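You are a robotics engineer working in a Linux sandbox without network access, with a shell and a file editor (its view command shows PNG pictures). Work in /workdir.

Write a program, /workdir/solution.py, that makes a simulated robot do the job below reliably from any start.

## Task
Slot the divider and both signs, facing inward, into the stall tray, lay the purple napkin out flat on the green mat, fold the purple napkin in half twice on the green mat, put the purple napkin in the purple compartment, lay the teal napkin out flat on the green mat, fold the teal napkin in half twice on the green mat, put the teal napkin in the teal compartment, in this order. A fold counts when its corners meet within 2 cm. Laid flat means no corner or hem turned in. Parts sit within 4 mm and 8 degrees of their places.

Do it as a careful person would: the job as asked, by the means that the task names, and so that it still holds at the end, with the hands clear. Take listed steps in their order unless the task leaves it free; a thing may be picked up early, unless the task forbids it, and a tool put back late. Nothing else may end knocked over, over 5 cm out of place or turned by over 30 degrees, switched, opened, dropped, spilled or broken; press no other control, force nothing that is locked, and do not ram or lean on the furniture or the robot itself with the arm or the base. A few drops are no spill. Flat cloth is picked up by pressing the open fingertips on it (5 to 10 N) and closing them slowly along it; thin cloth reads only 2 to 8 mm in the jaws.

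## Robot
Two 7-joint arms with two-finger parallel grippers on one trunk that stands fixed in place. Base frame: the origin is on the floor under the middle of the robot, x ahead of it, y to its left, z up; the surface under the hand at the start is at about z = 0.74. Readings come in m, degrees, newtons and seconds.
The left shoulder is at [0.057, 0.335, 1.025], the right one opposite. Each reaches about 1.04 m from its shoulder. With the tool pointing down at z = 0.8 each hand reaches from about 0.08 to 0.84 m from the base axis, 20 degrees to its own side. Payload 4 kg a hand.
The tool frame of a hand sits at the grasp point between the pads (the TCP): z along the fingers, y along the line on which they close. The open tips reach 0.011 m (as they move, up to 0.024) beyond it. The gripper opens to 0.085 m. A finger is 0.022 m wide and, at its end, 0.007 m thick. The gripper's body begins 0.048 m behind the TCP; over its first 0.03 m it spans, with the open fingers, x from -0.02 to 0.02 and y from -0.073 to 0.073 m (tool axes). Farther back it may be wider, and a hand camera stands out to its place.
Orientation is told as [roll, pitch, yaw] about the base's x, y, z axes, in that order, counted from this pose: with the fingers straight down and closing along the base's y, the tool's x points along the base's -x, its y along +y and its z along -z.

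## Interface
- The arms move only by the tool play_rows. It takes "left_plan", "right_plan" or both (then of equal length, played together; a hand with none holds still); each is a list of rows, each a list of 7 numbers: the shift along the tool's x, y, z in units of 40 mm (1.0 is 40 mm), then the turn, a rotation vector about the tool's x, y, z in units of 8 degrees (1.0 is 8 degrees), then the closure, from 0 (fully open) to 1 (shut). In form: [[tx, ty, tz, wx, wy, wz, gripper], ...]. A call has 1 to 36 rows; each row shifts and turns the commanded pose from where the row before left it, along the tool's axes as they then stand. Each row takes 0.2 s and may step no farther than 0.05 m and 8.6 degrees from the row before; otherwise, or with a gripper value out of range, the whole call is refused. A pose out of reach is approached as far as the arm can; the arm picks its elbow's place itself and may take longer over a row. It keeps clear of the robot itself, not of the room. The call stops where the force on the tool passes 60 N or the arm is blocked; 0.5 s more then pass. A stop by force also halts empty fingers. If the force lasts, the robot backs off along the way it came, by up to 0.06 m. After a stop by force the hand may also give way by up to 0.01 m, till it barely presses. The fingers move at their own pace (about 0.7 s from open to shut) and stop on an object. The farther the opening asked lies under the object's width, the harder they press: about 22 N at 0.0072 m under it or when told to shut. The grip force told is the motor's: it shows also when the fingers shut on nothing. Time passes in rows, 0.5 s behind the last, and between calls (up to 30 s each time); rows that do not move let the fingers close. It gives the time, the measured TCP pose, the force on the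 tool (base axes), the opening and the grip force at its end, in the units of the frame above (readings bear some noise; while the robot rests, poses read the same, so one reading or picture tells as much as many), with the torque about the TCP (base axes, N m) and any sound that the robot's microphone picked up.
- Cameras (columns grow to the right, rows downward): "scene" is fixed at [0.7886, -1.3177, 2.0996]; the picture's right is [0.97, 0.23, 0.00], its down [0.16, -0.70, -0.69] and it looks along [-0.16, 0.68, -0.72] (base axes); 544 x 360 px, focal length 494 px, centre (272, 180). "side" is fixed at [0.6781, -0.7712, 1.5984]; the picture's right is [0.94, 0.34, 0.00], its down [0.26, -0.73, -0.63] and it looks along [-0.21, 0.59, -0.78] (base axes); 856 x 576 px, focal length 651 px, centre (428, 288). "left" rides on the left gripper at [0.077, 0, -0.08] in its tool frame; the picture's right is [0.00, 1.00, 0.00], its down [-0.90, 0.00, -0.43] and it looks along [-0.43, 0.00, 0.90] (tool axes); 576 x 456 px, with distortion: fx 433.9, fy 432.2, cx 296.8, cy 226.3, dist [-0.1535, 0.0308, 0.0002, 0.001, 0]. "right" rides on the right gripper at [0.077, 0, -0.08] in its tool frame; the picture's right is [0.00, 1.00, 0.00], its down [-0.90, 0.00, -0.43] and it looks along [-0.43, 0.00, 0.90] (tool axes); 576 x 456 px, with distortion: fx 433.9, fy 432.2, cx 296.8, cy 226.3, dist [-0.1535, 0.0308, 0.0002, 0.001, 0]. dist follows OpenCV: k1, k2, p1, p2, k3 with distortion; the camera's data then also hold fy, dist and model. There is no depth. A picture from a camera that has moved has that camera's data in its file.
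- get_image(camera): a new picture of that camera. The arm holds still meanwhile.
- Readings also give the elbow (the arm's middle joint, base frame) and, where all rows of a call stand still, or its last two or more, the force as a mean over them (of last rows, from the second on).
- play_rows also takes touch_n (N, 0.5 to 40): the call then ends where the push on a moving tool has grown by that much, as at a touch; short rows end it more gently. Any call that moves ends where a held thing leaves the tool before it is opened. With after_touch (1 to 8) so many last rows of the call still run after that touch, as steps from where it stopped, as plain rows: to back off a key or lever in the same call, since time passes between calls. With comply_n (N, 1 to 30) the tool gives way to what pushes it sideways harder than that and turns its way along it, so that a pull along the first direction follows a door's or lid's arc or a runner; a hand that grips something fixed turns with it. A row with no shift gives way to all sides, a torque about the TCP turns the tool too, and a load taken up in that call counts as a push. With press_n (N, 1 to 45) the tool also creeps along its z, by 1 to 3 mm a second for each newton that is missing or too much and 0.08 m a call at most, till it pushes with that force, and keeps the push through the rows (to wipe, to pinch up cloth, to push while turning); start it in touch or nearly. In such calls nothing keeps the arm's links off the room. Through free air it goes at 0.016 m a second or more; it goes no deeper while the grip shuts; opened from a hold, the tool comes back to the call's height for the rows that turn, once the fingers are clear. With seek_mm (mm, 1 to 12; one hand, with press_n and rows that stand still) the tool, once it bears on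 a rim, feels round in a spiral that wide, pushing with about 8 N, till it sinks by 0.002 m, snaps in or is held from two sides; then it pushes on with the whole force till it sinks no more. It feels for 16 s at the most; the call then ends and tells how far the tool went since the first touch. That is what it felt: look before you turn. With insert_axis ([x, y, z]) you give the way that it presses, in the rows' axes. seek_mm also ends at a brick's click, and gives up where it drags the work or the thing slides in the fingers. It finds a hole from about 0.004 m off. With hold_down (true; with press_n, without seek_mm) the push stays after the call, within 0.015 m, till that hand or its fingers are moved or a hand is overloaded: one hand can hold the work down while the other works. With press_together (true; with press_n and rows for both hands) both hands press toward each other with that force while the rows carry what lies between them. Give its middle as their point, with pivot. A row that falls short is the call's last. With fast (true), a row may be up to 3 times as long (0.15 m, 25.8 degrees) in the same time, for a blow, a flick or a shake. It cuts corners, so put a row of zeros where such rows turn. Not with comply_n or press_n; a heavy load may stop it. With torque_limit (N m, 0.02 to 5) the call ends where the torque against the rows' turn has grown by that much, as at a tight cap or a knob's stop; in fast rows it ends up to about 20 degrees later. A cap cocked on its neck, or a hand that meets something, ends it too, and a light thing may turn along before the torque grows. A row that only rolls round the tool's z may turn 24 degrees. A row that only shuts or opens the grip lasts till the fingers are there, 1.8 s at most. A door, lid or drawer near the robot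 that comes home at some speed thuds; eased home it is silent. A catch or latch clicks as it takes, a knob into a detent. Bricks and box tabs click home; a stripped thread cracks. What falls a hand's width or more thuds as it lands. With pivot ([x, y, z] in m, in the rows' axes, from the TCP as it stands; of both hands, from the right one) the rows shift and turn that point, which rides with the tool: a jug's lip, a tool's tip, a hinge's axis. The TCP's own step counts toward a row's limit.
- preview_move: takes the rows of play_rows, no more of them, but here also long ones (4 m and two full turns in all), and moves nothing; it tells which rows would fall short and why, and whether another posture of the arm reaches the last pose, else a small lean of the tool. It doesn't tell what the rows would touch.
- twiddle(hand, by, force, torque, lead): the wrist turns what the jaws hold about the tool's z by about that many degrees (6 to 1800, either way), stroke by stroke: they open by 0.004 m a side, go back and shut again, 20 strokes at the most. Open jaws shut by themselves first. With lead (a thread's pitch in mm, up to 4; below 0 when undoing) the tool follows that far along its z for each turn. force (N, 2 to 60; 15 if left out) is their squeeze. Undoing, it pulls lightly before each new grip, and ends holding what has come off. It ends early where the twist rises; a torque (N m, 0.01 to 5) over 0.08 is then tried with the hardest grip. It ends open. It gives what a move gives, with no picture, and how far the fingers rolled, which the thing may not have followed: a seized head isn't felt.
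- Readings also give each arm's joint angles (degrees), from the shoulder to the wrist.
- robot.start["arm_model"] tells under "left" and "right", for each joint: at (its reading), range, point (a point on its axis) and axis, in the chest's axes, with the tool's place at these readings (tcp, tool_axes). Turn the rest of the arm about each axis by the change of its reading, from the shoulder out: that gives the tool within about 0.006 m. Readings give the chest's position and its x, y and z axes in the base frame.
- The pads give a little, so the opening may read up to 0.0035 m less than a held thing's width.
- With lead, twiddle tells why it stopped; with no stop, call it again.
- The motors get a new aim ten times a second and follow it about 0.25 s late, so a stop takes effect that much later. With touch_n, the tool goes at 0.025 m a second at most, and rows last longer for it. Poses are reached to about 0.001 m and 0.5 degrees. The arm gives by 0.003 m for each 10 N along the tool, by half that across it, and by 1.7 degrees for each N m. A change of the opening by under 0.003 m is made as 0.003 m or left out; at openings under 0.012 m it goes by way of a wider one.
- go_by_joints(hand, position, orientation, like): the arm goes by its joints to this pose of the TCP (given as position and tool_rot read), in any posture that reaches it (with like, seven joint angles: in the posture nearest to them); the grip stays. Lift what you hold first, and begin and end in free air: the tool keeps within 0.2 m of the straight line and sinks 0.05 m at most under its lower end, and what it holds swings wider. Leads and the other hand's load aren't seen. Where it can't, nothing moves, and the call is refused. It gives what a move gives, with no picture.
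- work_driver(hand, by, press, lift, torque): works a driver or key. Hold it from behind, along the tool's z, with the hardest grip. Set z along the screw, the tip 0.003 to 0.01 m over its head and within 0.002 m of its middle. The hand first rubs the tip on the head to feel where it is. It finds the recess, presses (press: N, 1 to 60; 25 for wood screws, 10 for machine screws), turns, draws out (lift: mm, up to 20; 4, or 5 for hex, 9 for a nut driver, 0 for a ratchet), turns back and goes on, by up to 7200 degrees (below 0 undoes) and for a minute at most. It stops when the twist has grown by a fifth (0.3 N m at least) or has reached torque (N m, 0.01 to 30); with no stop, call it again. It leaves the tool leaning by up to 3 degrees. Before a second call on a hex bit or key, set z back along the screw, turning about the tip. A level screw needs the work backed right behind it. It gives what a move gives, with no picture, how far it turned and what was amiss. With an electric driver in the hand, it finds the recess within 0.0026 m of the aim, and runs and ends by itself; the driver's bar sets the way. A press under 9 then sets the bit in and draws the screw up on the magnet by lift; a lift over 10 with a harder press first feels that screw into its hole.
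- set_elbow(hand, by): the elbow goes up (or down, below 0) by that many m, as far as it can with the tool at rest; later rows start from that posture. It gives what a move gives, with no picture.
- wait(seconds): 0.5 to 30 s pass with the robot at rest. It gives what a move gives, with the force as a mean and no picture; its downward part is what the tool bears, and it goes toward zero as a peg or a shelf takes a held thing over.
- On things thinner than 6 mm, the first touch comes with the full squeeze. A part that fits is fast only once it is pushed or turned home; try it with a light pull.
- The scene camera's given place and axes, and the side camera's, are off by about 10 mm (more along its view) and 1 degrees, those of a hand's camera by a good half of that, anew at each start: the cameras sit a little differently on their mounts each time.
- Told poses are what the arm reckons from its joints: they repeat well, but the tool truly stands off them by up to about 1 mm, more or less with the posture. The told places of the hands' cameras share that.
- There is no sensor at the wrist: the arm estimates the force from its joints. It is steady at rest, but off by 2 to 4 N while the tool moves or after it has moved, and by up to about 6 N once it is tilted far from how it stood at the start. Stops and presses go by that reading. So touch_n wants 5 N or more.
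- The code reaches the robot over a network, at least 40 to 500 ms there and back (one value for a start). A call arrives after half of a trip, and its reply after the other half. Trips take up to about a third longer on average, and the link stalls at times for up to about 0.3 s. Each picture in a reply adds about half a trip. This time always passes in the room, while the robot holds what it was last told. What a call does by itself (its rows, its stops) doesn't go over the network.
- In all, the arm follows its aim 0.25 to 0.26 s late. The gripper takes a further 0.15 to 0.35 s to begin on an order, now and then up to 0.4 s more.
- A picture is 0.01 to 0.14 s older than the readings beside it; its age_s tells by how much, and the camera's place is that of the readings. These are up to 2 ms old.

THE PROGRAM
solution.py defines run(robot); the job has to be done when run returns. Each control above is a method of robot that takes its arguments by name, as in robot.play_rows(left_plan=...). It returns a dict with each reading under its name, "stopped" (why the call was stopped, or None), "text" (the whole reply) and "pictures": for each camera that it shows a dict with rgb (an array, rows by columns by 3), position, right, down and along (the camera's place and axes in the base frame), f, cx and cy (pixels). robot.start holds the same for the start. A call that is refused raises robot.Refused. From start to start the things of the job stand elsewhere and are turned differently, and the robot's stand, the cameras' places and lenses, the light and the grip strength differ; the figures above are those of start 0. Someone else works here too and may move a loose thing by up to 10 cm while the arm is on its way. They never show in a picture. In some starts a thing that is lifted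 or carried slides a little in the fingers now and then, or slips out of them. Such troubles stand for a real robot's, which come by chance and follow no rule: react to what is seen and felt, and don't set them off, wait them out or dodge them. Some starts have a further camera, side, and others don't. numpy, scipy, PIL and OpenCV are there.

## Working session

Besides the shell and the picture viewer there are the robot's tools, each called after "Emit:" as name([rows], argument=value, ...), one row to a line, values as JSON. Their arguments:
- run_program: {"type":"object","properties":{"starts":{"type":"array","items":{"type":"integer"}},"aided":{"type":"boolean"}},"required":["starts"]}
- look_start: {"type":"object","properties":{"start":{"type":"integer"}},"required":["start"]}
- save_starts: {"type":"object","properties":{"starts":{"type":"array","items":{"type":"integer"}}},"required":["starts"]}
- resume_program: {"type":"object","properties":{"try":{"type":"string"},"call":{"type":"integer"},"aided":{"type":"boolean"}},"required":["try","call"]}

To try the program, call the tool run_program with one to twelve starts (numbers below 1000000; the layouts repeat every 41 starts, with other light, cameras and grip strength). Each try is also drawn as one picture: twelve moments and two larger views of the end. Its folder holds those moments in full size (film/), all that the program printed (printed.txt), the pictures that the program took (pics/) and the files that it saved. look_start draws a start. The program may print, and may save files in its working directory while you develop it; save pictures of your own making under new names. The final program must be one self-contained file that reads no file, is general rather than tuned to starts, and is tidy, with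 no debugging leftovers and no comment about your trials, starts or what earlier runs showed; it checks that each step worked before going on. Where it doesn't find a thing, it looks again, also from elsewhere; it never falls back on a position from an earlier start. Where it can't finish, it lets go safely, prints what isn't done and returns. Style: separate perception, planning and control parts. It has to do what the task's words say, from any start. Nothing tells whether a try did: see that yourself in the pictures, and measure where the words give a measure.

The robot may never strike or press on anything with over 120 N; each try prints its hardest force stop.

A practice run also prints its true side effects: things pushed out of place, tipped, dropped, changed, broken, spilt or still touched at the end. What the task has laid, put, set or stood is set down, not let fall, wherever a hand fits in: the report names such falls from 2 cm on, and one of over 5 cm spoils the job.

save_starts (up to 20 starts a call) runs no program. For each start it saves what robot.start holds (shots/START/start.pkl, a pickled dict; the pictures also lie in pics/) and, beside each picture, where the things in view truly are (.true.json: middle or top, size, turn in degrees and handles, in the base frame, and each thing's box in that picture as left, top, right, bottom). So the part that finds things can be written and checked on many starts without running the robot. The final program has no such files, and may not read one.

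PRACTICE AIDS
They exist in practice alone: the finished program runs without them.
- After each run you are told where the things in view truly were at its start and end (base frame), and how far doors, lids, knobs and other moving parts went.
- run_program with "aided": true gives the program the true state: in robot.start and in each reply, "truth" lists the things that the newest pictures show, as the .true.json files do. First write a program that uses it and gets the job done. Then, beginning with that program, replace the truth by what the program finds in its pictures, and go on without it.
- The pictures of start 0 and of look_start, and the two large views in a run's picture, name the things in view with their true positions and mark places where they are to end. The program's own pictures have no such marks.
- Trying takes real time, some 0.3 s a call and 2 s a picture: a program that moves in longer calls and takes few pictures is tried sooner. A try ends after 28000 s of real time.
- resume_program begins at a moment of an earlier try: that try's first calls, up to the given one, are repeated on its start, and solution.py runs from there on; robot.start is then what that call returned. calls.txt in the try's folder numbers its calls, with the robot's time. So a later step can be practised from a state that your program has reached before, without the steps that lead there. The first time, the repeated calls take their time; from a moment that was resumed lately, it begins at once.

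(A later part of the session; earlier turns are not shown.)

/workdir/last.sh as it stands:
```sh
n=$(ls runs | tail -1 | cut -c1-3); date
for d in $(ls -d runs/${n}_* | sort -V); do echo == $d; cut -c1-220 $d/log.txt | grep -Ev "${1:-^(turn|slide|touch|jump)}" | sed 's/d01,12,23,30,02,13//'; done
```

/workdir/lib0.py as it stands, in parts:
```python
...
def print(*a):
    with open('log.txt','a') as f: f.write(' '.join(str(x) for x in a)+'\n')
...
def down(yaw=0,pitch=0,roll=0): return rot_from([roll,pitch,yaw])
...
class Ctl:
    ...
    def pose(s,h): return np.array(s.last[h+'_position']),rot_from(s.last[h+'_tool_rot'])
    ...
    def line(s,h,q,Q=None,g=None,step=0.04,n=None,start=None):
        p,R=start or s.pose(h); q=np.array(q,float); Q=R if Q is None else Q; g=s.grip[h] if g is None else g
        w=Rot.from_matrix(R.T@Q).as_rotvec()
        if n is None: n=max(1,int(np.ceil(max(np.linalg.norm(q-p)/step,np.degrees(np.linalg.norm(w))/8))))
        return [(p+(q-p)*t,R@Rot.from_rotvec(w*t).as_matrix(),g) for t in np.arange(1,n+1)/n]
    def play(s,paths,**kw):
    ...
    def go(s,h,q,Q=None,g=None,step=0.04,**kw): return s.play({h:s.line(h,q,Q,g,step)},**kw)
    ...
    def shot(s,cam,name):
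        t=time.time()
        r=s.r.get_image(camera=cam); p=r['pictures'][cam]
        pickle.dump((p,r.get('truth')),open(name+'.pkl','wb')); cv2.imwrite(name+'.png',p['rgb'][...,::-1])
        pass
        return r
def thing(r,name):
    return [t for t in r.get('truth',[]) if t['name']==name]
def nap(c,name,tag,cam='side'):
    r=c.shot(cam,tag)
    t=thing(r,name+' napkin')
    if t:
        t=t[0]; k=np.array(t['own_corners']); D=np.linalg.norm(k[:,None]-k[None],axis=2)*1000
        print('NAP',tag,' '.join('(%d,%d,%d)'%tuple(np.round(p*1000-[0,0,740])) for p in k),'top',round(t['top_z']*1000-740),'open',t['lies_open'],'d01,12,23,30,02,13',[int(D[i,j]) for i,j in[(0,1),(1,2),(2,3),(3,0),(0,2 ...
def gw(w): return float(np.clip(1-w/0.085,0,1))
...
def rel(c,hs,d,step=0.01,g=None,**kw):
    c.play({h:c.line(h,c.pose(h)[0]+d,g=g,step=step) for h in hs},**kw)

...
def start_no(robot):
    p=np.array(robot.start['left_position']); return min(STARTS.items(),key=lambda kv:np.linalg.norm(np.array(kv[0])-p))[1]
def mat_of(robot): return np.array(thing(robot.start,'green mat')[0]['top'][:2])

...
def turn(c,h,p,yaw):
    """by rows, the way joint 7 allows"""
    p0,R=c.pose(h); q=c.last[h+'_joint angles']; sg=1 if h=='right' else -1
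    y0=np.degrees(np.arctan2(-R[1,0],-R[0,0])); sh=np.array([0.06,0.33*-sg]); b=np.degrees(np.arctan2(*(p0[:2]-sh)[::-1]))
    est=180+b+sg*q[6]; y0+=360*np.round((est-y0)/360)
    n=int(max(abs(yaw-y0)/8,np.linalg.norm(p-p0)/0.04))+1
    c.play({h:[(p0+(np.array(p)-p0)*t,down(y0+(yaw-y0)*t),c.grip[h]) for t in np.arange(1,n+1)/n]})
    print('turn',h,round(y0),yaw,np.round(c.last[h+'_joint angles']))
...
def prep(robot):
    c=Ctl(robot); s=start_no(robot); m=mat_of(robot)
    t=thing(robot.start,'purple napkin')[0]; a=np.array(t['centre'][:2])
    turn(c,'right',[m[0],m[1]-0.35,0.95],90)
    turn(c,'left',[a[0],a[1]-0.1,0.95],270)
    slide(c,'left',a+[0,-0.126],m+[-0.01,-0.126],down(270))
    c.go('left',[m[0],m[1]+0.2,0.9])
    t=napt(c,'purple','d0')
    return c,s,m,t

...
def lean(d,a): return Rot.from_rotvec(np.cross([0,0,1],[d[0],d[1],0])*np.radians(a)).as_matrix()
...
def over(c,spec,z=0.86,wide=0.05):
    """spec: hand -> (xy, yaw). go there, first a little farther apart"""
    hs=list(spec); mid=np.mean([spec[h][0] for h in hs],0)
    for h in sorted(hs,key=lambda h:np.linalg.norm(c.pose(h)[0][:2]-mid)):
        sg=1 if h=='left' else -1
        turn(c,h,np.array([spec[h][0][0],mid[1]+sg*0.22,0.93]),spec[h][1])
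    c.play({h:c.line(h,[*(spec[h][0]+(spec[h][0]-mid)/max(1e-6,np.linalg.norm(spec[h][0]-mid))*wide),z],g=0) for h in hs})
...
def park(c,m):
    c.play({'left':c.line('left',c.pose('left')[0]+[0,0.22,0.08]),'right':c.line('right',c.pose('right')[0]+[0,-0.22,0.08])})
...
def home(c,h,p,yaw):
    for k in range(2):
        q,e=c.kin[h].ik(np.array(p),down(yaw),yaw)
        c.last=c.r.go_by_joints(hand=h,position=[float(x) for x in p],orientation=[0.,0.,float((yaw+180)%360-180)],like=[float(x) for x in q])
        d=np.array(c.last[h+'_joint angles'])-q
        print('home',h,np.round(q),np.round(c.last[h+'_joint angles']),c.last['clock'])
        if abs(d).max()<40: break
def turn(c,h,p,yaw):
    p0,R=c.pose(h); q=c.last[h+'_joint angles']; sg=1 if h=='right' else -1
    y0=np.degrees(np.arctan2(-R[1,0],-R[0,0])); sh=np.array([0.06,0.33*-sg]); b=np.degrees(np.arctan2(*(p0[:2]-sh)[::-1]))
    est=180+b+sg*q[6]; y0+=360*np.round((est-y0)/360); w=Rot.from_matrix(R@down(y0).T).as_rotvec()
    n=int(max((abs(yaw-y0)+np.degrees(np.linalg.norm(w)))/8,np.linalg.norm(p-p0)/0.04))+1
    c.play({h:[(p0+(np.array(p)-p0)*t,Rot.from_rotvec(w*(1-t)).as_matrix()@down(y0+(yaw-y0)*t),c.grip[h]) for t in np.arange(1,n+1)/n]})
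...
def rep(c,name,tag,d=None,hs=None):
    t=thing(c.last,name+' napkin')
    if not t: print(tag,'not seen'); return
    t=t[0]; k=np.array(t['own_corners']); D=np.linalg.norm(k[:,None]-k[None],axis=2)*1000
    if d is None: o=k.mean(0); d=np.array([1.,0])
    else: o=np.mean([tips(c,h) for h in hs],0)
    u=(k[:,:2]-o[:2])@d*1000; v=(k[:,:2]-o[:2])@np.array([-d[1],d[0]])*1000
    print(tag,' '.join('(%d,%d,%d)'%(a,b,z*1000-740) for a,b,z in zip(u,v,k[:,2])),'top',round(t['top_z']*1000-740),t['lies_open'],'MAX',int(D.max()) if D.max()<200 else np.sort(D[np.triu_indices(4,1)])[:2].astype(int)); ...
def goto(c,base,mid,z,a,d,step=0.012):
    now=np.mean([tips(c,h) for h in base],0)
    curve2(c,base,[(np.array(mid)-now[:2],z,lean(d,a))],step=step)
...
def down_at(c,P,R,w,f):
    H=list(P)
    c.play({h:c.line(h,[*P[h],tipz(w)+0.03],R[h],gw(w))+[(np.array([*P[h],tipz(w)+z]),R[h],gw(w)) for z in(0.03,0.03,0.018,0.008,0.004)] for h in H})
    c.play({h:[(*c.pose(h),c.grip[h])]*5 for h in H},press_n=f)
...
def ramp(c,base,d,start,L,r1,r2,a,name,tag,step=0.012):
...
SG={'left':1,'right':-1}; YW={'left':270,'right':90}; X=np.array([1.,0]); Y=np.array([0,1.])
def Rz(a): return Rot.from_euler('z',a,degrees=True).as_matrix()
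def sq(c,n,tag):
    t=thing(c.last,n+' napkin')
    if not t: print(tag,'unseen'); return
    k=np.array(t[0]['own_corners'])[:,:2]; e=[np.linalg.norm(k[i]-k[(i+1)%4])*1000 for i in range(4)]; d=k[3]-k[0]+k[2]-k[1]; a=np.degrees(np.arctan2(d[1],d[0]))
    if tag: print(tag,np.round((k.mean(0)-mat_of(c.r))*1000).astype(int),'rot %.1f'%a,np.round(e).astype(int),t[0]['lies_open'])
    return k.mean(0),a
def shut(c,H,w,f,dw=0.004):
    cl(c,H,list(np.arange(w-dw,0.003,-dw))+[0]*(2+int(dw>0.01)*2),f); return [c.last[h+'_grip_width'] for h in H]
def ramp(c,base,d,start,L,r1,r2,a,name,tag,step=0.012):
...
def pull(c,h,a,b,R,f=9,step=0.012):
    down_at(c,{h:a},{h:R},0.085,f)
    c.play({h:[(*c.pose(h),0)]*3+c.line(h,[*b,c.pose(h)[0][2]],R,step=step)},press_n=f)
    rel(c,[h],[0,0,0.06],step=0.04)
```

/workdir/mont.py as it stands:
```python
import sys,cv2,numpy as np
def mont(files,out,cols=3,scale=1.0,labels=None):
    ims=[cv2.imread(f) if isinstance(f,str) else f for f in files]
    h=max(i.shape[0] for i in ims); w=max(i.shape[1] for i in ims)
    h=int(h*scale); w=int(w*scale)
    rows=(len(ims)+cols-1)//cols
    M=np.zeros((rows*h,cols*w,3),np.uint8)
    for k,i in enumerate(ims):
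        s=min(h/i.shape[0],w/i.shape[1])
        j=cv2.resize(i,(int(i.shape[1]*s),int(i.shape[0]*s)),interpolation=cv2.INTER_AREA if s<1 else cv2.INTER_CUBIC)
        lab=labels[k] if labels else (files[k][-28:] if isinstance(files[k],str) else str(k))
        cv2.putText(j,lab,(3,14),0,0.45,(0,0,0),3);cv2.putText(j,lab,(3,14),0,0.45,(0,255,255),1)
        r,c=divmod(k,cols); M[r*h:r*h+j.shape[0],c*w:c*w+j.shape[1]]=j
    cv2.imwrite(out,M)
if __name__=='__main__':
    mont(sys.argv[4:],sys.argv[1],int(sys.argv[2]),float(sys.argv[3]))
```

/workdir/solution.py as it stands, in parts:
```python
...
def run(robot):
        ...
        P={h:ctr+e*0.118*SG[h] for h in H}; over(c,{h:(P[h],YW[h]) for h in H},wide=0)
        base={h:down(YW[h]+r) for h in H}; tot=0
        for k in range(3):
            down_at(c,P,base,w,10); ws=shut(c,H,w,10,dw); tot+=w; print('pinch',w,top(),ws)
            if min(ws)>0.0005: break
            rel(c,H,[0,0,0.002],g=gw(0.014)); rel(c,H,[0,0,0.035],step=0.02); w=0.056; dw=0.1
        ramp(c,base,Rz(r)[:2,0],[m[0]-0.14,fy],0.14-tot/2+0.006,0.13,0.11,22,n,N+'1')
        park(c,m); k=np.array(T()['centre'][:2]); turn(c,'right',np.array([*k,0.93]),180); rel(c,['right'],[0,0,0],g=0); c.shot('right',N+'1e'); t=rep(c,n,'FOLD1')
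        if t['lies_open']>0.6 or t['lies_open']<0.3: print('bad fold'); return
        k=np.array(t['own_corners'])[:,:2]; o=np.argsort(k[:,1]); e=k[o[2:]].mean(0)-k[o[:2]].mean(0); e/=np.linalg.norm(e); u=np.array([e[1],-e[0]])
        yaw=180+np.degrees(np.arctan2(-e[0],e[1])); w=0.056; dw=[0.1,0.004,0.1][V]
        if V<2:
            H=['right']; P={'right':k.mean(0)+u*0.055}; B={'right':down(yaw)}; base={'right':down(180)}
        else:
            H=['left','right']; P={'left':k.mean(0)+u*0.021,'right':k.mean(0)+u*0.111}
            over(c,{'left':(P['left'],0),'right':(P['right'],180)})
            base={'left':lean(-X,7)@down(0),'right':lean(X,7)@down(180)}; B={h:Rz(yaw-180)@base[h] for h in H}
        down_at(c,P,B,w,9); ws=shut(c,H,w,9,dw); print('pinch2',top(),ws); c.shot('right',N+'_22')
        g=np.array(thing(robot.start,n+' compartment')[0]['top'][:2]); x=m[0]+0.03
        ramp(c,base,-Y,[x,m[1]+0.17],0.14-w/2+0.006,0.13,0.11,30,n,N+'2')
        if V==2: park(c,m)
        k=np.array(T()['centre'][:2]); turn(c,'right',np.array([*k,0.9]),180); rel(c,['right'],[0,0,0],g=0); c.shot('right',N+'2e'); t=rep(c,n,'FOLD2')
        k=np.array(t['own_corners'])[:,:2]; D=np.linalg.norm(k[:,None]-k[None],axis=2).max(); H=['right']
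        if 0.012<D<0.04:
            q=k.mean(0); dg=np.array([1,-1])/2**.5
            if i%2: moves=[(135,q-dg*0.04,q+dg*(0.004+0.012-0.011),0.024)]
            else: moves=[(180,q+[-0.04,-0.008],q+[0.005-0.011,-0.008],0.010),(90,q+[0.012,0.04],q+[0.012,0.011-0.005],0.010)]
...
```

```bash
cd /workdir && ./last.sh '^(turn|slide|touch|jump|home)' | cut -c1-110
```

```text
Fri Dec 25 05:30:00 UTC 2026
== runs/020_start20
# purple F 0 V 0
slid [-11 -14] rot 0.4 [280 280 280 280] 1.0
pinch 0.03 15 [0.0015, 0.0015]
FOLD1 (-2,140,1) (1,-139,0) (3,-140,0) (-2,139,0) top 9 0.53 MAX [1 2]
pinch2 29 [0.0024]
FOLD2 (-1,0,1) (4,-4,0) (-1,3,1) (0,1,1) top 22 0.24 MAX 10
pinch3 [0.0024]
FINAL (-2,0,7) (6,-2,5) (-2,4,6) (-1,-1,6) top 31 0.21 MAX 11
[ 0.001 -0.01 ]
# teal F 2 V 1
leg1 [ 10 326] rot 0.4 [280 280 280 280] 1.0
slid [ -7 -15] rot -0.2 [280 280 280 280] 1.0
pinch 0.042 0 [0.0003, 0.0]
pinch 0.056 0 [0.0, 0.0]
pinch 0.056 1 [0.0, 0.0]
FOLD1 (-72,139,0) (-70,-136,0) (71,-140,0) (73,137,0) top 6 0.54 MAX [142 146]
pinch2 25 [0.002]
FOLD2 (-23,41,19) (9,-13,0) (13,-14,24) (0,-12,26) top 28 0.16 MAX 67
pinch3 [0.0]
FINAL (-23,41,19) (9,-13,0) (13,-14,24) (0,-12,26) top 28 0.16 MAX 67
[-0.103  0.332]
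== runs/020_start21
# purple F 1 V 1
slid [-10 -14] rot 0.0 [280 280 280 280] 1.0
pinch 0.03 14 [0.0016, 0.002]
FOLD1 (-1,140,1) (-1,-140,0) (1,-140,0) (1,140,0) top 10 0.53 MAX [3 3]
pinch2 32 [0.0023]
FOLD2 (-4,0,2) (3,-4,0) (-1,2,1) (2,3,1) top 22 0.25 MAX 8
pinch3 [0.0023]
FINAL (-9,-7,6) (6,0,5) (-1,2,6) (5,5,6) top 32 0.21 MAX 19
[-0.001 -0.009]
# teal F 3 V 2
leg1 [ 13 326] rot -0.6 [280 280 280 280] 1.0
slid [ -7 -16] rot -0.8 [280 274 280 280] 1.0
pinch 0.056 24 [0.0029, 0.0016]
FOLD1 (1,139,1) (1,-141,1) (-6,-138,0) (3,140,0) top 13 0.47 MAX [2 8]
pinch2 25 [0.002, 0.0023]
FOLD2 (-3,-1,2) (2,-4,0) (-1,3,1) (2,4,1) top 14 0.22 MAX 9
pinch3 [0.0023]
FINAL (-13,-18,8) (10,6,5) (2,9,6) (0,3,6) top 30 0.19 MAX 34
[-0.004 -0.01 ]
== runs/020_start22
# purple F 2 V 2
slid [-9 48] rot 0.2 [280 276 280 280] 1.0
pinch 0.042 8 [0.0, 0.0]
pinch 0.056 15 [0.0, 0.0017]
pinch 0.056 21 [0.0017, 0.002]
FOLD1 (5,144,3) (3,-130,0) (10,-144,0) (-17,130,0) top 18 0.36 MAX [15 27]
pinch2 34 [0.002, 0.0]
[122] l [0.4991, -0.0368, 0.7938] [0.3, -6.8, 2.7] F [-0.3, -1.1, -1.9] w 0.002 err 0.11 stopped in row 3 (rig
[122] r [0.5888, -0.0323, 0.7931] [0.2, -6.9, -177.6] F [0.1, 1.4, -0.8] w 0.0 err 0.1108 stopped in row 3 (ri
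  w [0.002, 0.0]
[134] l [0.4324, -0.1708, 0.7686] [30.2, -6.0, -3.5] F [1.1, -1.5, 0.4] w 0.014 err 0.0222 
[134] r [0.5261, -0.1749, 0.771] [-30.0, -5.9, -176.6] F [-1.9, 2.7, -1.9] w 0.014 err 0.0146 
     TXT left hand out of reach, approached as far as the arm can: ro
FOLD2 (3,7,4) (-1,-16,0) (0,11,3) (-1,-4,1) top 30 0.15 MAX 28
  square180 (2,7,4) (0,-16,0) (0,11,2) (-2,-4,1) top 31 0.15 MAX 28
[154] r [0.3953, -0.0381, 0.8204] [0.1, -0.1, 131.1] F [-1.3, 0.9, 0.0] w 0.0101 err 0.027 
     TXT right hand out of reach, approached as far as the arm can: r
[155] r [0.3952, -0.0381, 0.8205] [0.1, -0.1, 131.1] F [-1.4, 0.8, 0.0] w 0.0101 err 0.0586 
     TXT right hand out of reach, approached as far as the arm can: r
^^^^^^^^^^^^^^^^^^^^^^^^^^^^^^^^^^^^^^^^^^^^^^^^^^^^^^^^^^^^^^^^^^^^^^^^^^^^^^^^^^^^^^^^^^^^^^^^^^^^^^^^^^^^^^
  File "solution.py", line 52, in play
    s.last=s.r.play_rows(**{h+'_plan':s.rows(h,p[i:i+36]) for h,p in paths.items()},**kw)
           ~~~~~~~~~~~~~^^^^^^^^^^^^^^^^^^^^^^^^^^^^^^^^^^^^^^^^^^^^^^^^^^^^^^^^^^^^^^^^^
           ~~~~~~~~~~~~^^
Refused: row 7 steps farther than a row can; nothing moved

== runs/020_start23
# purple F 3 V 0
slid [-10 -20] rot 0.8 [280 266 280 280] 1.0
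pinch 0.056 11 [0.0019, 0.0011]
[72] l [0.3884, 0.1132, 0.7943] [0.1, -0.2, -89.4] F [0.5, -0.6, -0.2] w 0.0019 err 0.1097 stopped in row 3 (r
[72] r [0.3915, -0.1237, 0.7947] [-0.5, -0.3, 90.6] F [0.3, -0.6, 0.3] w 0.0 err 0.1093 stopped in row 3 (righ
  w [0.0019, 0.0]
FOLD1 (-12,108,0) (-41,-136,4) (67,-63,0) (-14,92,0) top 42 0.31 MAX [ 16 130]
pinch2 46 [0.0015]
FOLD2 (-34,-44,77) (40,37,2) (20,33,18) (-25,-27,66) top 77 0.18 MAX 134
pinch3 [0.0]
FINAL (-34,-44,77) (40,38,2) (20,34,18) (-25,-28,65) top 77 0.18 MAX 134
[0.084 0.303]
# teal F 1 V 1
leg1 [ 13 326] rot 0.2 [280 280 280 280] 1.0
slid [-13 -16] rot -0.7 [261 263 280 280] 0.97
pinch 0.03 12 [0.0015, 0.0027]
FOLD1 (-16,97,1) (-35,-126,15) (52,-82,0) (1,110,0) top 62 0.32 MAX [22 99]
pinch2 60 [0.0019]
FOLD2 (11,-22,33) (-86,5,0) (55,36,0) (19,-18,26) top 62 0.2 MAX 145
pinch3 [0.0]
FINAL (10,-22,32) (-87,9,0) (56,31,0) (19,-19,24) top 62 0.21 MAX 145
[-0.121  0.33 ]
== runs/020_start24
# purple F 0 V 1
slid [-12  32] rot 1.4 [279 268 280 280] 1.0
pinch 0.03 14 [0.0015, 0.0015]
FOLD1 (-12,141,1) (6,-137,0) (13,-141,0) (-7,138,0) top 12 0.5 MAX [5 8]
pinch2 31 [0.0021]
FOLD2 (-4,1,1) (-1,-4,0) (1,0,0) (3,1,1) top 18 0.25 MAX 8
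pinch3 [0.0021]
FINAL (-6,0,5) (2,0,5) (0,-1,5) (4,1,6) top 33 0.21 MAX 10
[ 0.001 -0.011]
# teal F 2 V 2
leg1 [ 12 326] rot -0.2 [280 280 280 280] 1.0
slid [-7 35] rot 0.0 [280 274 280 280] 1.0
pinch 0.042 0 [0.0, 0.0]
pinch 0.056 0 [0.0004, 0.0]
pinch 0.056 1 [0.0, 0.0]
FOLD1 (-74,140,0) (-71,-134,0) (70,-140,0) (76,134,0) top 4 0.54 MAX [142 151]
pinch2 11 [0.0008, 0.0]
[274] l [0.4174, 0.0007, 0.7946] [-0.3, -7.0, -0.3] F [-0.5, 0.4, 0.3] w 0.0008 err 0.1092 stopped in row 3 (r
[274] r [0.5059, -0.0001, 0.7932] [0.1, -7.0, 179.7] F [-1.4, 0.0, 1.1] w 0.0 err 0.1106 stopped in row 3 (rig
  w [0.0008, 0.0]
FOLD2 (-82,133,0) (-68,-138,0) (83,-98,0) (66,104,0) top 5 0.49 MAX [151 157]
pinch3 [0.0]
FINAL (-77,135,0) (-68,-138,0) (80,-103,0) (66,106,0) top 5 0.49 MAX [146 152]
[-0.113  0.352]
== runs/020_start25
# purple F 1 V 2
slid [-10  34] rot -0.2 [280 280 280 280] 1.0
pinch 0.03 15 [0.002, 0.002]
FOLD1 (0,140,1) (0,-140,0) (0,-140,0) (0,139,0) top 10 0.53 MAX [0 1]
pinch2 25 [0.0023, 0.0023]
FOLD2 (-1,-4,1) (-2,-2,0) (1,6,1) (2,0,1) top 24 0.24 MAX 10
pinch3 [0.0016]
FINAL (-4,-7,6) (5,5,5) (-1,6,6) (0,-4,6) top 22 0.22 MAX 15
[ 0.001 -0.002]
# teal F 3 V 0
leg1 [ 13 324] rot 0.0 [280 280 280 280] 1.0
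slid [-7 35] rot -0.4 [280 280 280 280] 1.0
pinch 0.056 2 [0.0004, 0.0012]
pinch 0.056 17 [0.0008, 0.002]
[255] l [0.3944, 0.1178, 0.7943] [0.2, 0.2, -90.3] F [-0.1, -0.4, -0.4] w 0.0004 err 0.0817 stopped in row 3 (
[255] r [0.3928, -0.118, 0.7952] [0.0, 0.0, 89.9] F [2.2, 1.0, 1.5] w 0.002 err 0.0808 stopped in row 3 (left 
  w [0.0004, 0.002]
FOLD1 (-118,103,11) (48,-93,1) (25,-87,2) (44,77,1) top 41 0.35 MAX [ 23 165]
pinch2 40 [0.0023]
FOLD2 (-43,31,7) (20,-24,0) (-3,-9,2) (26,1,6) top 37 0.2 MAX 85
pinch3 [0.0]
FINAL (-42,29,0) (20,-23,0) (-2,-7,3) (26,0,5) top 41 0.19 MAX 82
[-0.106  0.286]
== runs/020_start27
# purple F 2 V 0
slid [-10 -53] rot -0.1 [280 277 281 280] 1.0
pinch 0.042 8 [0.0014, 0.0]
pinch 0.056 16 [0.0014, 0.0]
pinch 0.056 26 [0.0022, 0.0014]
FOLD1 (4,138,1) (9,-139,1) (-15,-135,0) (2,135,0) top 12 0.36 MAX [ 3 25]
pinch2 23 [0.0029]
FOLD2 (-7,2,1) (15,-7,0) (-9,0,0) (0,6,0) top 20 0.18 MAX 25
  square180 (-6,3,1) (12,-7,0) (-8,-2,0) (1,7,0) top 20 0.19 MAX 21
  square90 (-6,4,0) (12,-6,0) (-8,-1,0) (1,4,0) top 20 0.18 MAX 21
pinch3 [0.0025]
FINAL (-9,1,6) (12,-7,5) (-7,0,5) (5,5,5) top 26 0.16 MAX 23
[-0.019 -0.01 ]
# teal F 0 V 1
leg1 [ 10 325] rot 0.0 [280 280 280 280] 1.0
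slid [ -8 -52] rot -0.9 [281 267 280 281] 0.99
pinch 0.03 16 [0.0014, 0.0022]
FOLD1 (-1,140,1) (0,-140,1) (0,-140,0) (1,140,0) top 10 0.5 MAX [1 2]
pinch2 31 [0.0014]
FOLD2 (-13,-6,1) (14,-1,0) (-2,3,0) (0,4,1) top 47 0.24 MAX 28
  square180 (-12,-6,0) (13,-1,0) (-1,2,0) (0,4,1) top 47 0.24 MAX 26
  square90 (-13,-5,0) (13,0,0) (-1,2,0) (0,5,0) top 47 0.24 MAX 27
pinch3 [0.0014]
FINAL (-12,-8,5) (11,0,5) (-5,3,5) (8,5,6) top 46 0.22 MAX 25
[ 0.    -0.009]
== runs/020_start28
# purple F 3 V 1
slid [-12 -16] rot 1.5 [276 268 280 280] 1.0
pinch 0.056 13 [0.0025, 0.0017]
FOLD1 (-7,140,1) (0,-135,0) (8,-142,0) (-2,136,0) top 12 0.45 MAX [ 6 10]
pinch2 32 [0.002]
FOLD2 (-7,3,1) (0,-6,0) (2,0,1) (3,4,1) top 21 0.23 MAX 12
  square135 (-8,2,1) (0,-6,0) (3,0,0) (3,3,0) top 22 0.23 MAX 13
pinch3 [0.002]
FINAL (-6,2,6) (1,-4,5) (-2,-3,6) (6,5,5) top 30 0.19 MAX 13
[-0.002 -0.011]
# teal F 1 V 2
leg1 [ 13 326] rot 0.6 [280 280 280 280] 1.0
slid [ -7 -18] rot -1.2 [280 258 279 280] 1.0
pinch 0.03 14 [0.0017, 0.0]
pinch 0.056 27 [0.002, 0.002]
FOLD1 (-5,140,1) (4,-138,1) (3,-138,0) (-3,137,0) top 13 0.45 MAX [1 3]
pinch2 27 [0.002, 0.0025]
FOLD2 (1,5,2) (-3,-8,0) (-2,1,1) (3,1,1) top 17 0.23 MAX 14
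[306] r [0.4158, 0.0373, 0.8523] [0.1, 0.2, 153.2] F [-2.9, -2.3, -1.2] w 0.0848 err 0.0617 
     TXT right hand out of reach, approached as far as the arm can: r
[308] r [0.4162, 0.0375, 0.8523] [0.1, 0.1, 153.3] F [-2.7, -2.1, -1.2] w 0.0235 err 0.0992 
     TXT right hand out of reach, approached as far as the arm can: r
     TXT right hand out of reach, approached as far as the arm can: r
^^^^^^^^^^^^^^^^^^^^^^^^^^^^^^^^^^^^^^^^^^^^^^^^^^^^^^^^^^^^^^^^^^^^^^^^^^^^^^^^^^^^^^^^^^^^^^^^^^^^^^^^^^^^^^
  File "solution.py", line 52, in play
    s.last=s.r.play_rows(**{h+'_plan':s.rows(h,p[i:i+36]) for h,p in paths.items()},**kw)
           ~~~~~~~~~~~~~^^^^^^^^^^^^^^^^^^^^^^^^^^^^^^^^^^^^^^^^^^^^^^^^^^^^^^^^^^^^^^^^^
           ~~~~~~~~~~~~^^
Refused: row 5 steps farther than a row can; nothing moved

== runs/020_start29
# purple F 0 V 2
slid [-11 -51] rot 0.5 [275 266 280 280] 1.0
pinch 0.03 14 [0.0016, 0.0016]
FOLD1 (-9,139,1) (7,-134,1) (10,-142,0) (-7,137,0) top 12 0.49 MAX [3 8]
pinch2 27 [0.002, 0.002]
FOLD2 (-1,0,2) (-5,-11,1) (4,11,1) (2,-1,1) top 12 0.25 MAX 24
  square180 (-3,0,2) (0,-10,1) (2,12,1) (1,-1,1) top 13 0.25 MAX 23
[155] r [0.3391, 0.0959, 0.8215] [-0.1, 0.0, 168.9] F [0.1, -1.5, -1.2] w 0.0101 err 0.051 
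     TXT right hand out of reach, approached as far as the arm can: r
[156] r [0.3391, 0.0958, 0.8216] [-0.2, 0.0, 169.0] F [0.2, -1.5, -1.1] w 0.0101 err 0.0737 
     TXT right hand out of reach, approached as far as the arm can: r
^^^^^^^^^^^^^^^^^^^^^^^^^^^^^^^^^^^^^^^^^^^^^^^^^^^^^^^^^^^^^^^^^^^^^^^^^^^^^^^^^^^^^^^^^^^^^^^^^^^^^^^^^^^^^^
  File "solution.py", line 52, in play
    s.last=s.r.play_rows(**{h+'_plan':s.rows(h,p[i:i+36]) for h,p in paths.items()},**kw)
           ~~~~~~~~~~~~~^^^^^^^^^^^^^^^^^^^^^^^^^^^^^^^^^^^^^^^^^^^^^^^^^^^^^^^^^^^^^^^^^
           ~~~~~~~~~~~~^^
Refused: row 10 steps farther than a row can; nothing moved

== runs/020_start31
# purple F 1 V 0
slid [ -9 -49] rot 0.8 [280 280 280 280] 1.0
pinch 0.03 15 [0.0021, 0.0021]
FOLD1 (-3,140,0) (3,-140,1) (1,-140,0) (-1,140,0) top 8 0.53 MAX [2 2]
pinch2 27 [0.0021]
FOLD2 (-5,0,2) (0,-4,0) (-1,-1,1) (6,7,1) top 19 0.25 MAX 13
  square135 (-4,-1,12) (-2,-2,0) (-2,0,1) (8,4,0) top 19 0.25 MAX 18
pinch3 [0.0021]
FINAL (0,2,16) (-2,-5,5) (-5,-4,6) (9,7,9) top 26 0.22 MAX 19
[ 0.003 -0.006]
# teal F 3 V 1
leg1 [ 11 327] rot 0.9 [279 276 280 280] 1.0
slid [ -7 -51] rot -0.4 [280 276 280 280] 1.0
pinch 0.056 15 [0.0023, 0.0021]
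FOLD1 (4,142,1) (1,-137,1) (-1,-140,0) (-3,136,0) top 12 0.46 MAX [ 4 10]
pinch2 30 [0.0021]
FOLD2 (4,3,3) (-2,-5,0) (-3,2,1) (0,0,1) top 26 0.22 MAX 11
pinch3 [0.0021]
FINAL (5,4,7) (1,-2,5) (-6,0,6) (0,-2,6) top 32 0.2 MAX 11
[ 0.    -0.009]
== runs/020_start32
# purple F 2 V 1
slid [-12  31] rot 1.1 [279 252 280 280] 0.98
pinch 0.042 18 [0.0015, 0.0015]
FOLD1 (-9,140,1) (10,-138,1) (7,-141,0) (-7,139,0) top 12 0.48 MAX [2 4]
pinch2 31 [0.002]
FOLD2 (-4,-1,2) (3,-4,0) (-3,1,1) (4,3,1) top 18 0.25 MAX 9
pinch3 [0.0015]
FINAL (-40,-30,7) (-4,-3,5) (18,17,20) (25,17,21) top 34 0.22 MAX 82
[0.003 0.006]
# teal F 0 V 2
leg1 [ 11 326] rot -0.2 [280 280 280 280] 1.0
slid [-5 28] rot -1.0 [280 250 280 280] 0.99
pinch 0.03 18 [0.0015, 0.0015]
FOLD1 (-5,140,1) (1,-139,1) (5,-140,0) (-2,139,0) top 18 0.47 MAX [3 4]
pinch2 19 [0.002, 0.0024]
FOLD2 (-6,0,2) (-4,-5,0) (0,-4,1) (11,10,1) top 26 0.22 MAX 22
  square180 (-4,0,2) (-3,-6,0) (-2,-4,1) (11,11,1) top 25 0.24 MAX 23
[294] r [0.3394, -0.006, 0.8204] [0.0, 0.1, 169.0] F [-2.1, 1.1, -1.3] w 0.0099 err 0.0535 
     TXT right hand out of reach, approached as far as the arm can: r
[294] r [0.3403, -0.0056, 0.8209] [-0.4, -0.2, 167.5] F [-1.6, 1.2, 0.4] w 0.0099 err 0.0743 
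     TXT right hand out of reach, approached as far as the arm can: r
^^^^^^^^^^^^^^^^^^^^^^^^^^^^^^^^^^^^^^^^^^^^^^^^^^^^^^^^^^^^^^^^^^^^^^^^^^^^^^^^^^^^^^^^^^^^^^^^^^^^^^^^^^^^^^
  File "solution.py", line 52, in play
    s.last=s.r.play_rows(**{h+'_plan':s.rows(h,p[i:i+36]) for h,p in paths.items()},**kw)
           ~~~~~~~~~~~~~^^^^^^^^^^^^^^^^^^^^^^^^^^^^^^^^^^^^^^^^^^^^^^^^^^^^^^^^^^^^^^^^^
           ~~~~~~~~~~~~^^
Refused: row 10 steps farther than a row can; nothing moved

== runs/020_start33
# purple F 3 V 2
slid [-9 34] rot 0.8 [280 273 280 280] 1.0
pinch 0.056 16 [0.0015, 0.0]
pinch 0.056 27 [0.0019, 0.0023]
FOLD1 (-10,142,1) (4,-135,0) (16,-141,0) (-10,133,0) top 16 0.39 MAX [ 9 13]
pinch2 23 [0.0019, 0.0]
  w [0.0019, 0.0]
FOLD2 (-41,-10,7) (-11,-12,19) (-31,-17,8) (83,39,0) top 59 0.2 MAX 134
pinch3 [0.0019]
FINAL (-29,-34,5) (-8,-18,17) (-26,12,17) (63,42,39) top 45 0.2 MAX 125
[-0.017  0.027]
# teal F 1 V 0
leg1 [ 10 325] rot -0.4 [280 280 280 280] 1.0
slid [-8 34] rot -0.4 [280 276 280 280] 1.0
pinch 0.03 16 [0.0015, 0.0015]
FOLD1 (-1,140,1) (0,-139,1) (1,-140,0) (0,139,0) top 10 0.53 MAX [1 1]
pinch2 33 [0.0023]
FOLD2 (-2,0,1) (10,-2,0) (-6,3,0) (0,-1,1) top 20 0.25 MAX 17
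  square135 (-3,0,2) (8,-1,0) (-4,1,0) (-1,0,1) top 19 0.25 MAX 13
pinch3 [0.0023]
FINAL (-6,-2,6) (10,2,5) (-4,2,5) (-1,-1,6) top 33 0.23 MAX 17
[-0.002 -0.01 ]
```

```bash
cd /workdir
cd runs && python3 - <<'EOF'
import sys; sys.path.insert(0,'/workdir')
from mont import mont
F=['020_start32/p02.png','020_start32/t02.png','020_start28/t02.png','020_start24/p02.png',
'020_start32/p2e.png','020_start32/p_30.png','020_start32/p_33.png','020_start27/t1e.png',
'020_start21/t2e.png','020_start21/t_30.png','020_start21/t_33.png','020_start27/t_22.png',
'020_start21/p2e.png','020_start21/p_30.png','020_start21/p_33.png','020_start27/t2e.png']
mont(F,'../v/a.jpg',4,0.8,[f[9:-4] for f in F])
EOF
```

```text
(no output)
```

View /workdir/v/a.jpg

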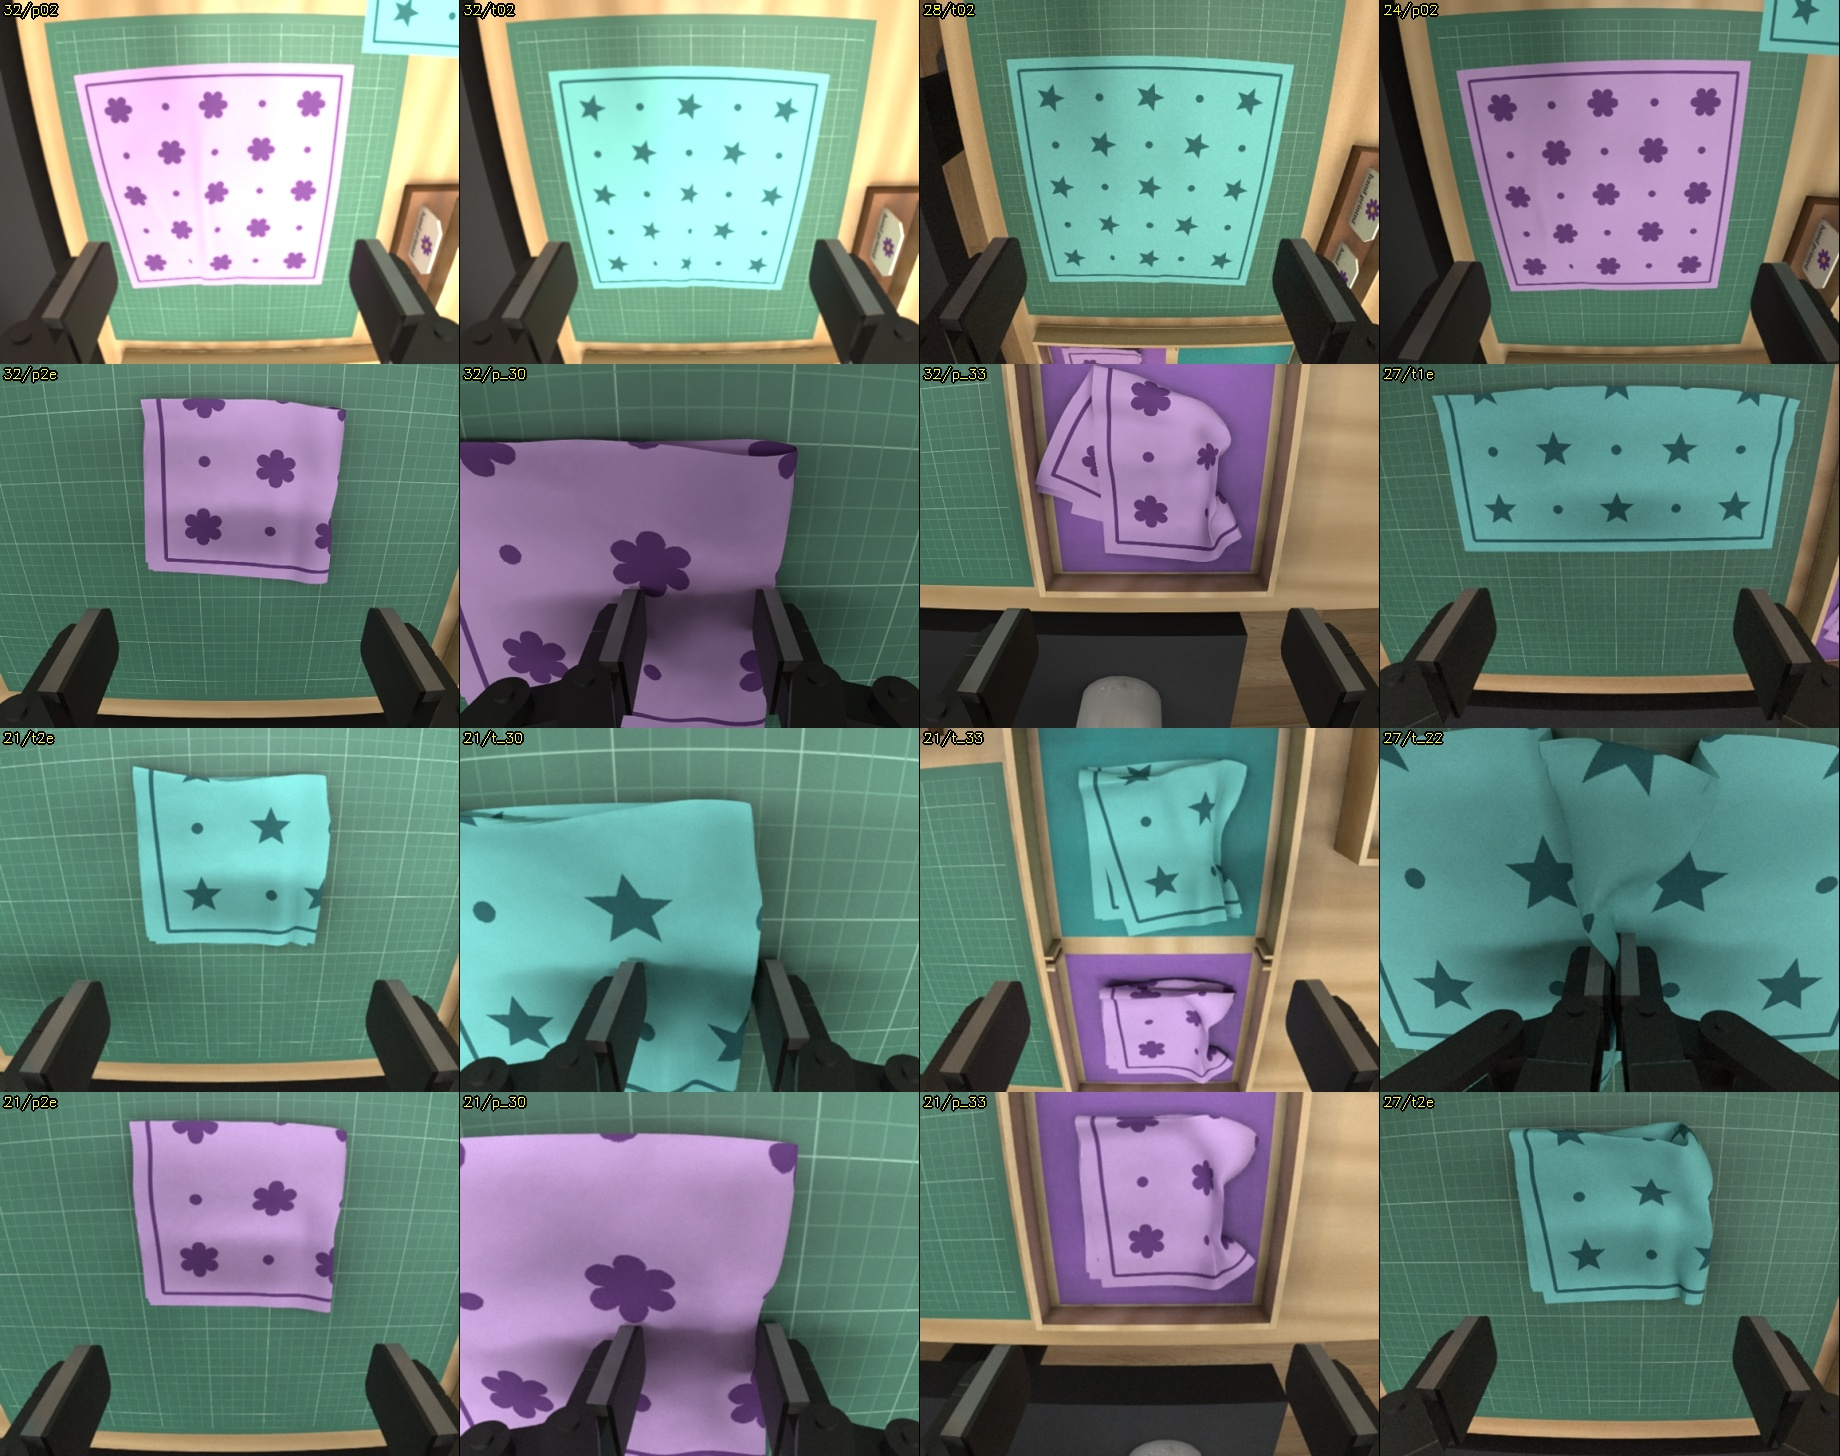

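```bash
cd /workdir && cat > ex17.py <<'EOF'
SS=[34,35,36,37,38,39,40,0,2,5,6,7]
def mx(c,n):
    k=np.array(thing(c.last,n+' napkin')[0]['own_corners']); return int(np.linalg.norm(k[:,None,:2]-k[None,:,:2],axis=2).max()*1000)
@safe
def run(robot):
    c=Ctl(robot); s=start_no(robot); m=mat_of(robot); i=SS.index(s)
    a=np.array(thing(robot.start,'purple napkin')[0]['centre'][:2]); fy=m[1]-np.clip(m[1],-0.05,0.05)
    home(c,'right',[m[0]+0.1,m[1]-0.3,1.08],90); home(c,'left',[a[0]+0.13,a[1],1.08],270)
    c.shot('right','cr0'); c.shot('left','cl0'); c.shot('scene','cs0')
    turn(c,'right',np.array([m[0]+0.1,m[1]-0.15,0.98]),180); c.shot('right','cr1')
    turn(c,'right',np.array([m[0]+0.05,m[1]-0.15,1.0]),250); c.shot('right','cr2')
    turn(c,'right',np.array([m[0],m[1]-0.35,1.0]),90)
    turn(c,'left',np.array([m[0]+0.1,m[1]+0.2,0.98]),170); c.shot('left','cl1')
    turn(c,'left',np.array([a[0]+0.03,a[1]-0.1,0.96]),270); c.shot('left','cl2')
    for j,n in enumerate(('purple','teal')):
        F=(i//4+j)%3; V=(i//2+j)%2; TR=(i+2*j+i//4)%4
        print('#',n,'F',F,'V',V,'TR',TR); N=n[0]
        T=lambda:thing(c.last,n+' napkin')[0]; top=lambda:round(T()['top_z']*1000-740)
        if n=='teal':
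            turn(c,'left',np.array([m[0]+0.2,m[1]+0.325,0.95]),180); c.shot('left','t00')
            a,r=sq(c,n,''); off=X*(-0.14+0.010)
            pull(c,'left',a+off,np.array([m[0]+0.012,a[1]])+off,lean(X,4)@down(180))
            turn(c,'left',np.array([m[0],a[1]-0.1,0.9]),270)
        c.shot('left',N+'01'); a,r=sq(c,n,''); R=Rz(r)
        down_at(c,{'left':a-R[:2,1]*0.130},{'left':lean(Y,4)@down(270+r)},0.085,8)
        c.play({'left':[(*c.pose('left'),0)]*3+c.line('left',[m[0]-0.01,fy-0.130,c.pose('left')[0][2]],lean(Y,4)@down(270),step=0.012)},press_n=8)
        rel(c,['left'],[0,0,0.06],step=0.04); c.go('left',[m[0],fy+0.05,1.0],down(270)); c.shot('left',N+'02'); ctr,r=sq(c,n,'slid'); e=Rz(r)[:2,1]
        H=['left','right']; w,off=[(0.030,0.002),(0.027,0.0),(0.027,0.002)][F]
        P={h:ctr+e*0.118*SG[h]+X*off*(1-2*(i%2)) for h in H}; over(c,{h:(P[h],YW[h]) for h in H},wide=0)
        base={h:down(YW[h]+r) for h in H}; tot=0
        for k in range(3):
            down_at(c,P,base,w,12); ws=shut(c,H,w,12,0.1); tot+=w; print('pinch',w,top(),ws)
            if min(ws)>0.0012: break
            rel(c,H,[0,0,0.002],g=gw(0.014)); rel(c,H,[0,0,0.035],step=0.02); w=[0.056,0.085,0][k]
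        ramp(c,base,Rz(r)[:2,0],[m[0]-0.14,fy],0.14-tot/2+0.006,0.13,0.11,22,n,N+'1')
        park(c,m); k=np.array(T()['centre'][:2]); turn(c,'right',np.array([*k,0.93]),180); rel(c,['right'],[0,0,0],g=0); c.shot('right',N+'1e'); t=rep(c,n,'FOLD1')
        if t['lies_open']>0.6 or t['lies_open']<0.3: print('bad fold'); return
        k=np.array(t['own_corners'])[:,:2]; o=np.argsort(k[:,1]); e=k[o[2:]].mean(0)-k[o[:2]].mean(0); e/=np.linalg.norm(e); u=np.array([e[1],-e[0]])
        yaw=180+np.degrees(np.arctan2(-e[0],e[1])); w=0.057; dw=[0.012,0.004][V]; tot=0
        H=['right']; P={'right':k.mean(0)+u*0.055}; B={'right':down(yaw)}; base={'right':down(180)}
        for k in range(2):
            down_at(c,P,B,w,10); ws=shut(c,H,w,10,dw); print('pinch2',top(),ws); c.shot('right',N+'_22'); tot+=w
            if ws[0]>0.0018 or k: break
            rel(c,H,[0,0,0.002],g=gw(0.014)); rel(c,H,[0,0,0.05],step=0.02); w=0.04
        g=np.array(thing(robot.start,n+' compartment')[0]['top'][:2]); x=m[0]+0.03
        ramp(c,base,-Y,[x,m[1]+0.17],0.14-tot/2+0.006,0.13,0.11,30,n,N+'2')
        k=np.array(T()['centre'][:2]); turn(c,'right',np.array([*k,0.9]),180); rel(c,['right'],[0,0,0],g=0); c.shot('right',N+'2e'); t=rep(c,n,'FOLD2')
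        k=np.array(t['own_corners'])[:,:2].mean(0); cr=k+[0.062,-0.137]
        w,ins,yw=[(0.04,0.012,180),(0.05,0.036,180),(0.04,0.016,90),(0.058,0.021,180)][TR]; P=cr+Y*ins; base={'right':down(yw)}
        if yw!=180: turn(c,'right',np.array([*P,0.85]),yw)
        down_at(c,{'right':P},base,w,10); c.shot('right',N+'_30')
        ws=shut(c,H,w,10,0.006); log=[ws,top(),mx(c,n)]; c.shot('right',N+'_31')
        d=-Y; gx=g[0]-0.002; end=[0.046,0.030,0.055,0.030][TR]
        if TR==2:
            goto(c,base,P+d*0.03,0.055,20,d); goto(c,base,[gx,g[1]+0.13],0.06,20,d); log.append(mx(c,n)); goto(c,base,[gx,g[1]+0.01],0.06,20,d); al=10
        else:
            goto(c,base,P,0.15,0,d); goto(c,base,[gx,g[1]+0.14],0.13,25,d,step=0.02); log.append(mx(c,n)); goto(c,base,[gx,g[1]+0.07],0.115,25,d); goto(c,base,[gx,g[1]+0.02],0.06,25,d); al=25
        goto(c,base,[gx,g[1]-end+0.015],0.04,al,d); goto(c,base,[gx,g[1]-end],0.014,al,d); log.append(mx(c,n)); c.shot('right',N+'_32')
        rel(c,H,[0,0,0],g=gw(0.014)); rel(c,H,-c.pose('right')[1][:,2]*0.045,step=0.008); print('TR',log)
        turn(c,'right',np.array([g[0]-0.01,g[1],0.93]),180); rel(c,H,[0,0,0],g=0); c.shot('right',N+'_33'); t=rep(c,n,'FINAL'); print(np.round(np.array(t['centre'][:2])-g,3))
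        turn(c,'right',np.array([m[0],m[1]-0.35,1.0]),90)
EOF
cat lib0.py ex17.py > solution.py
```

```text
(no output)
```

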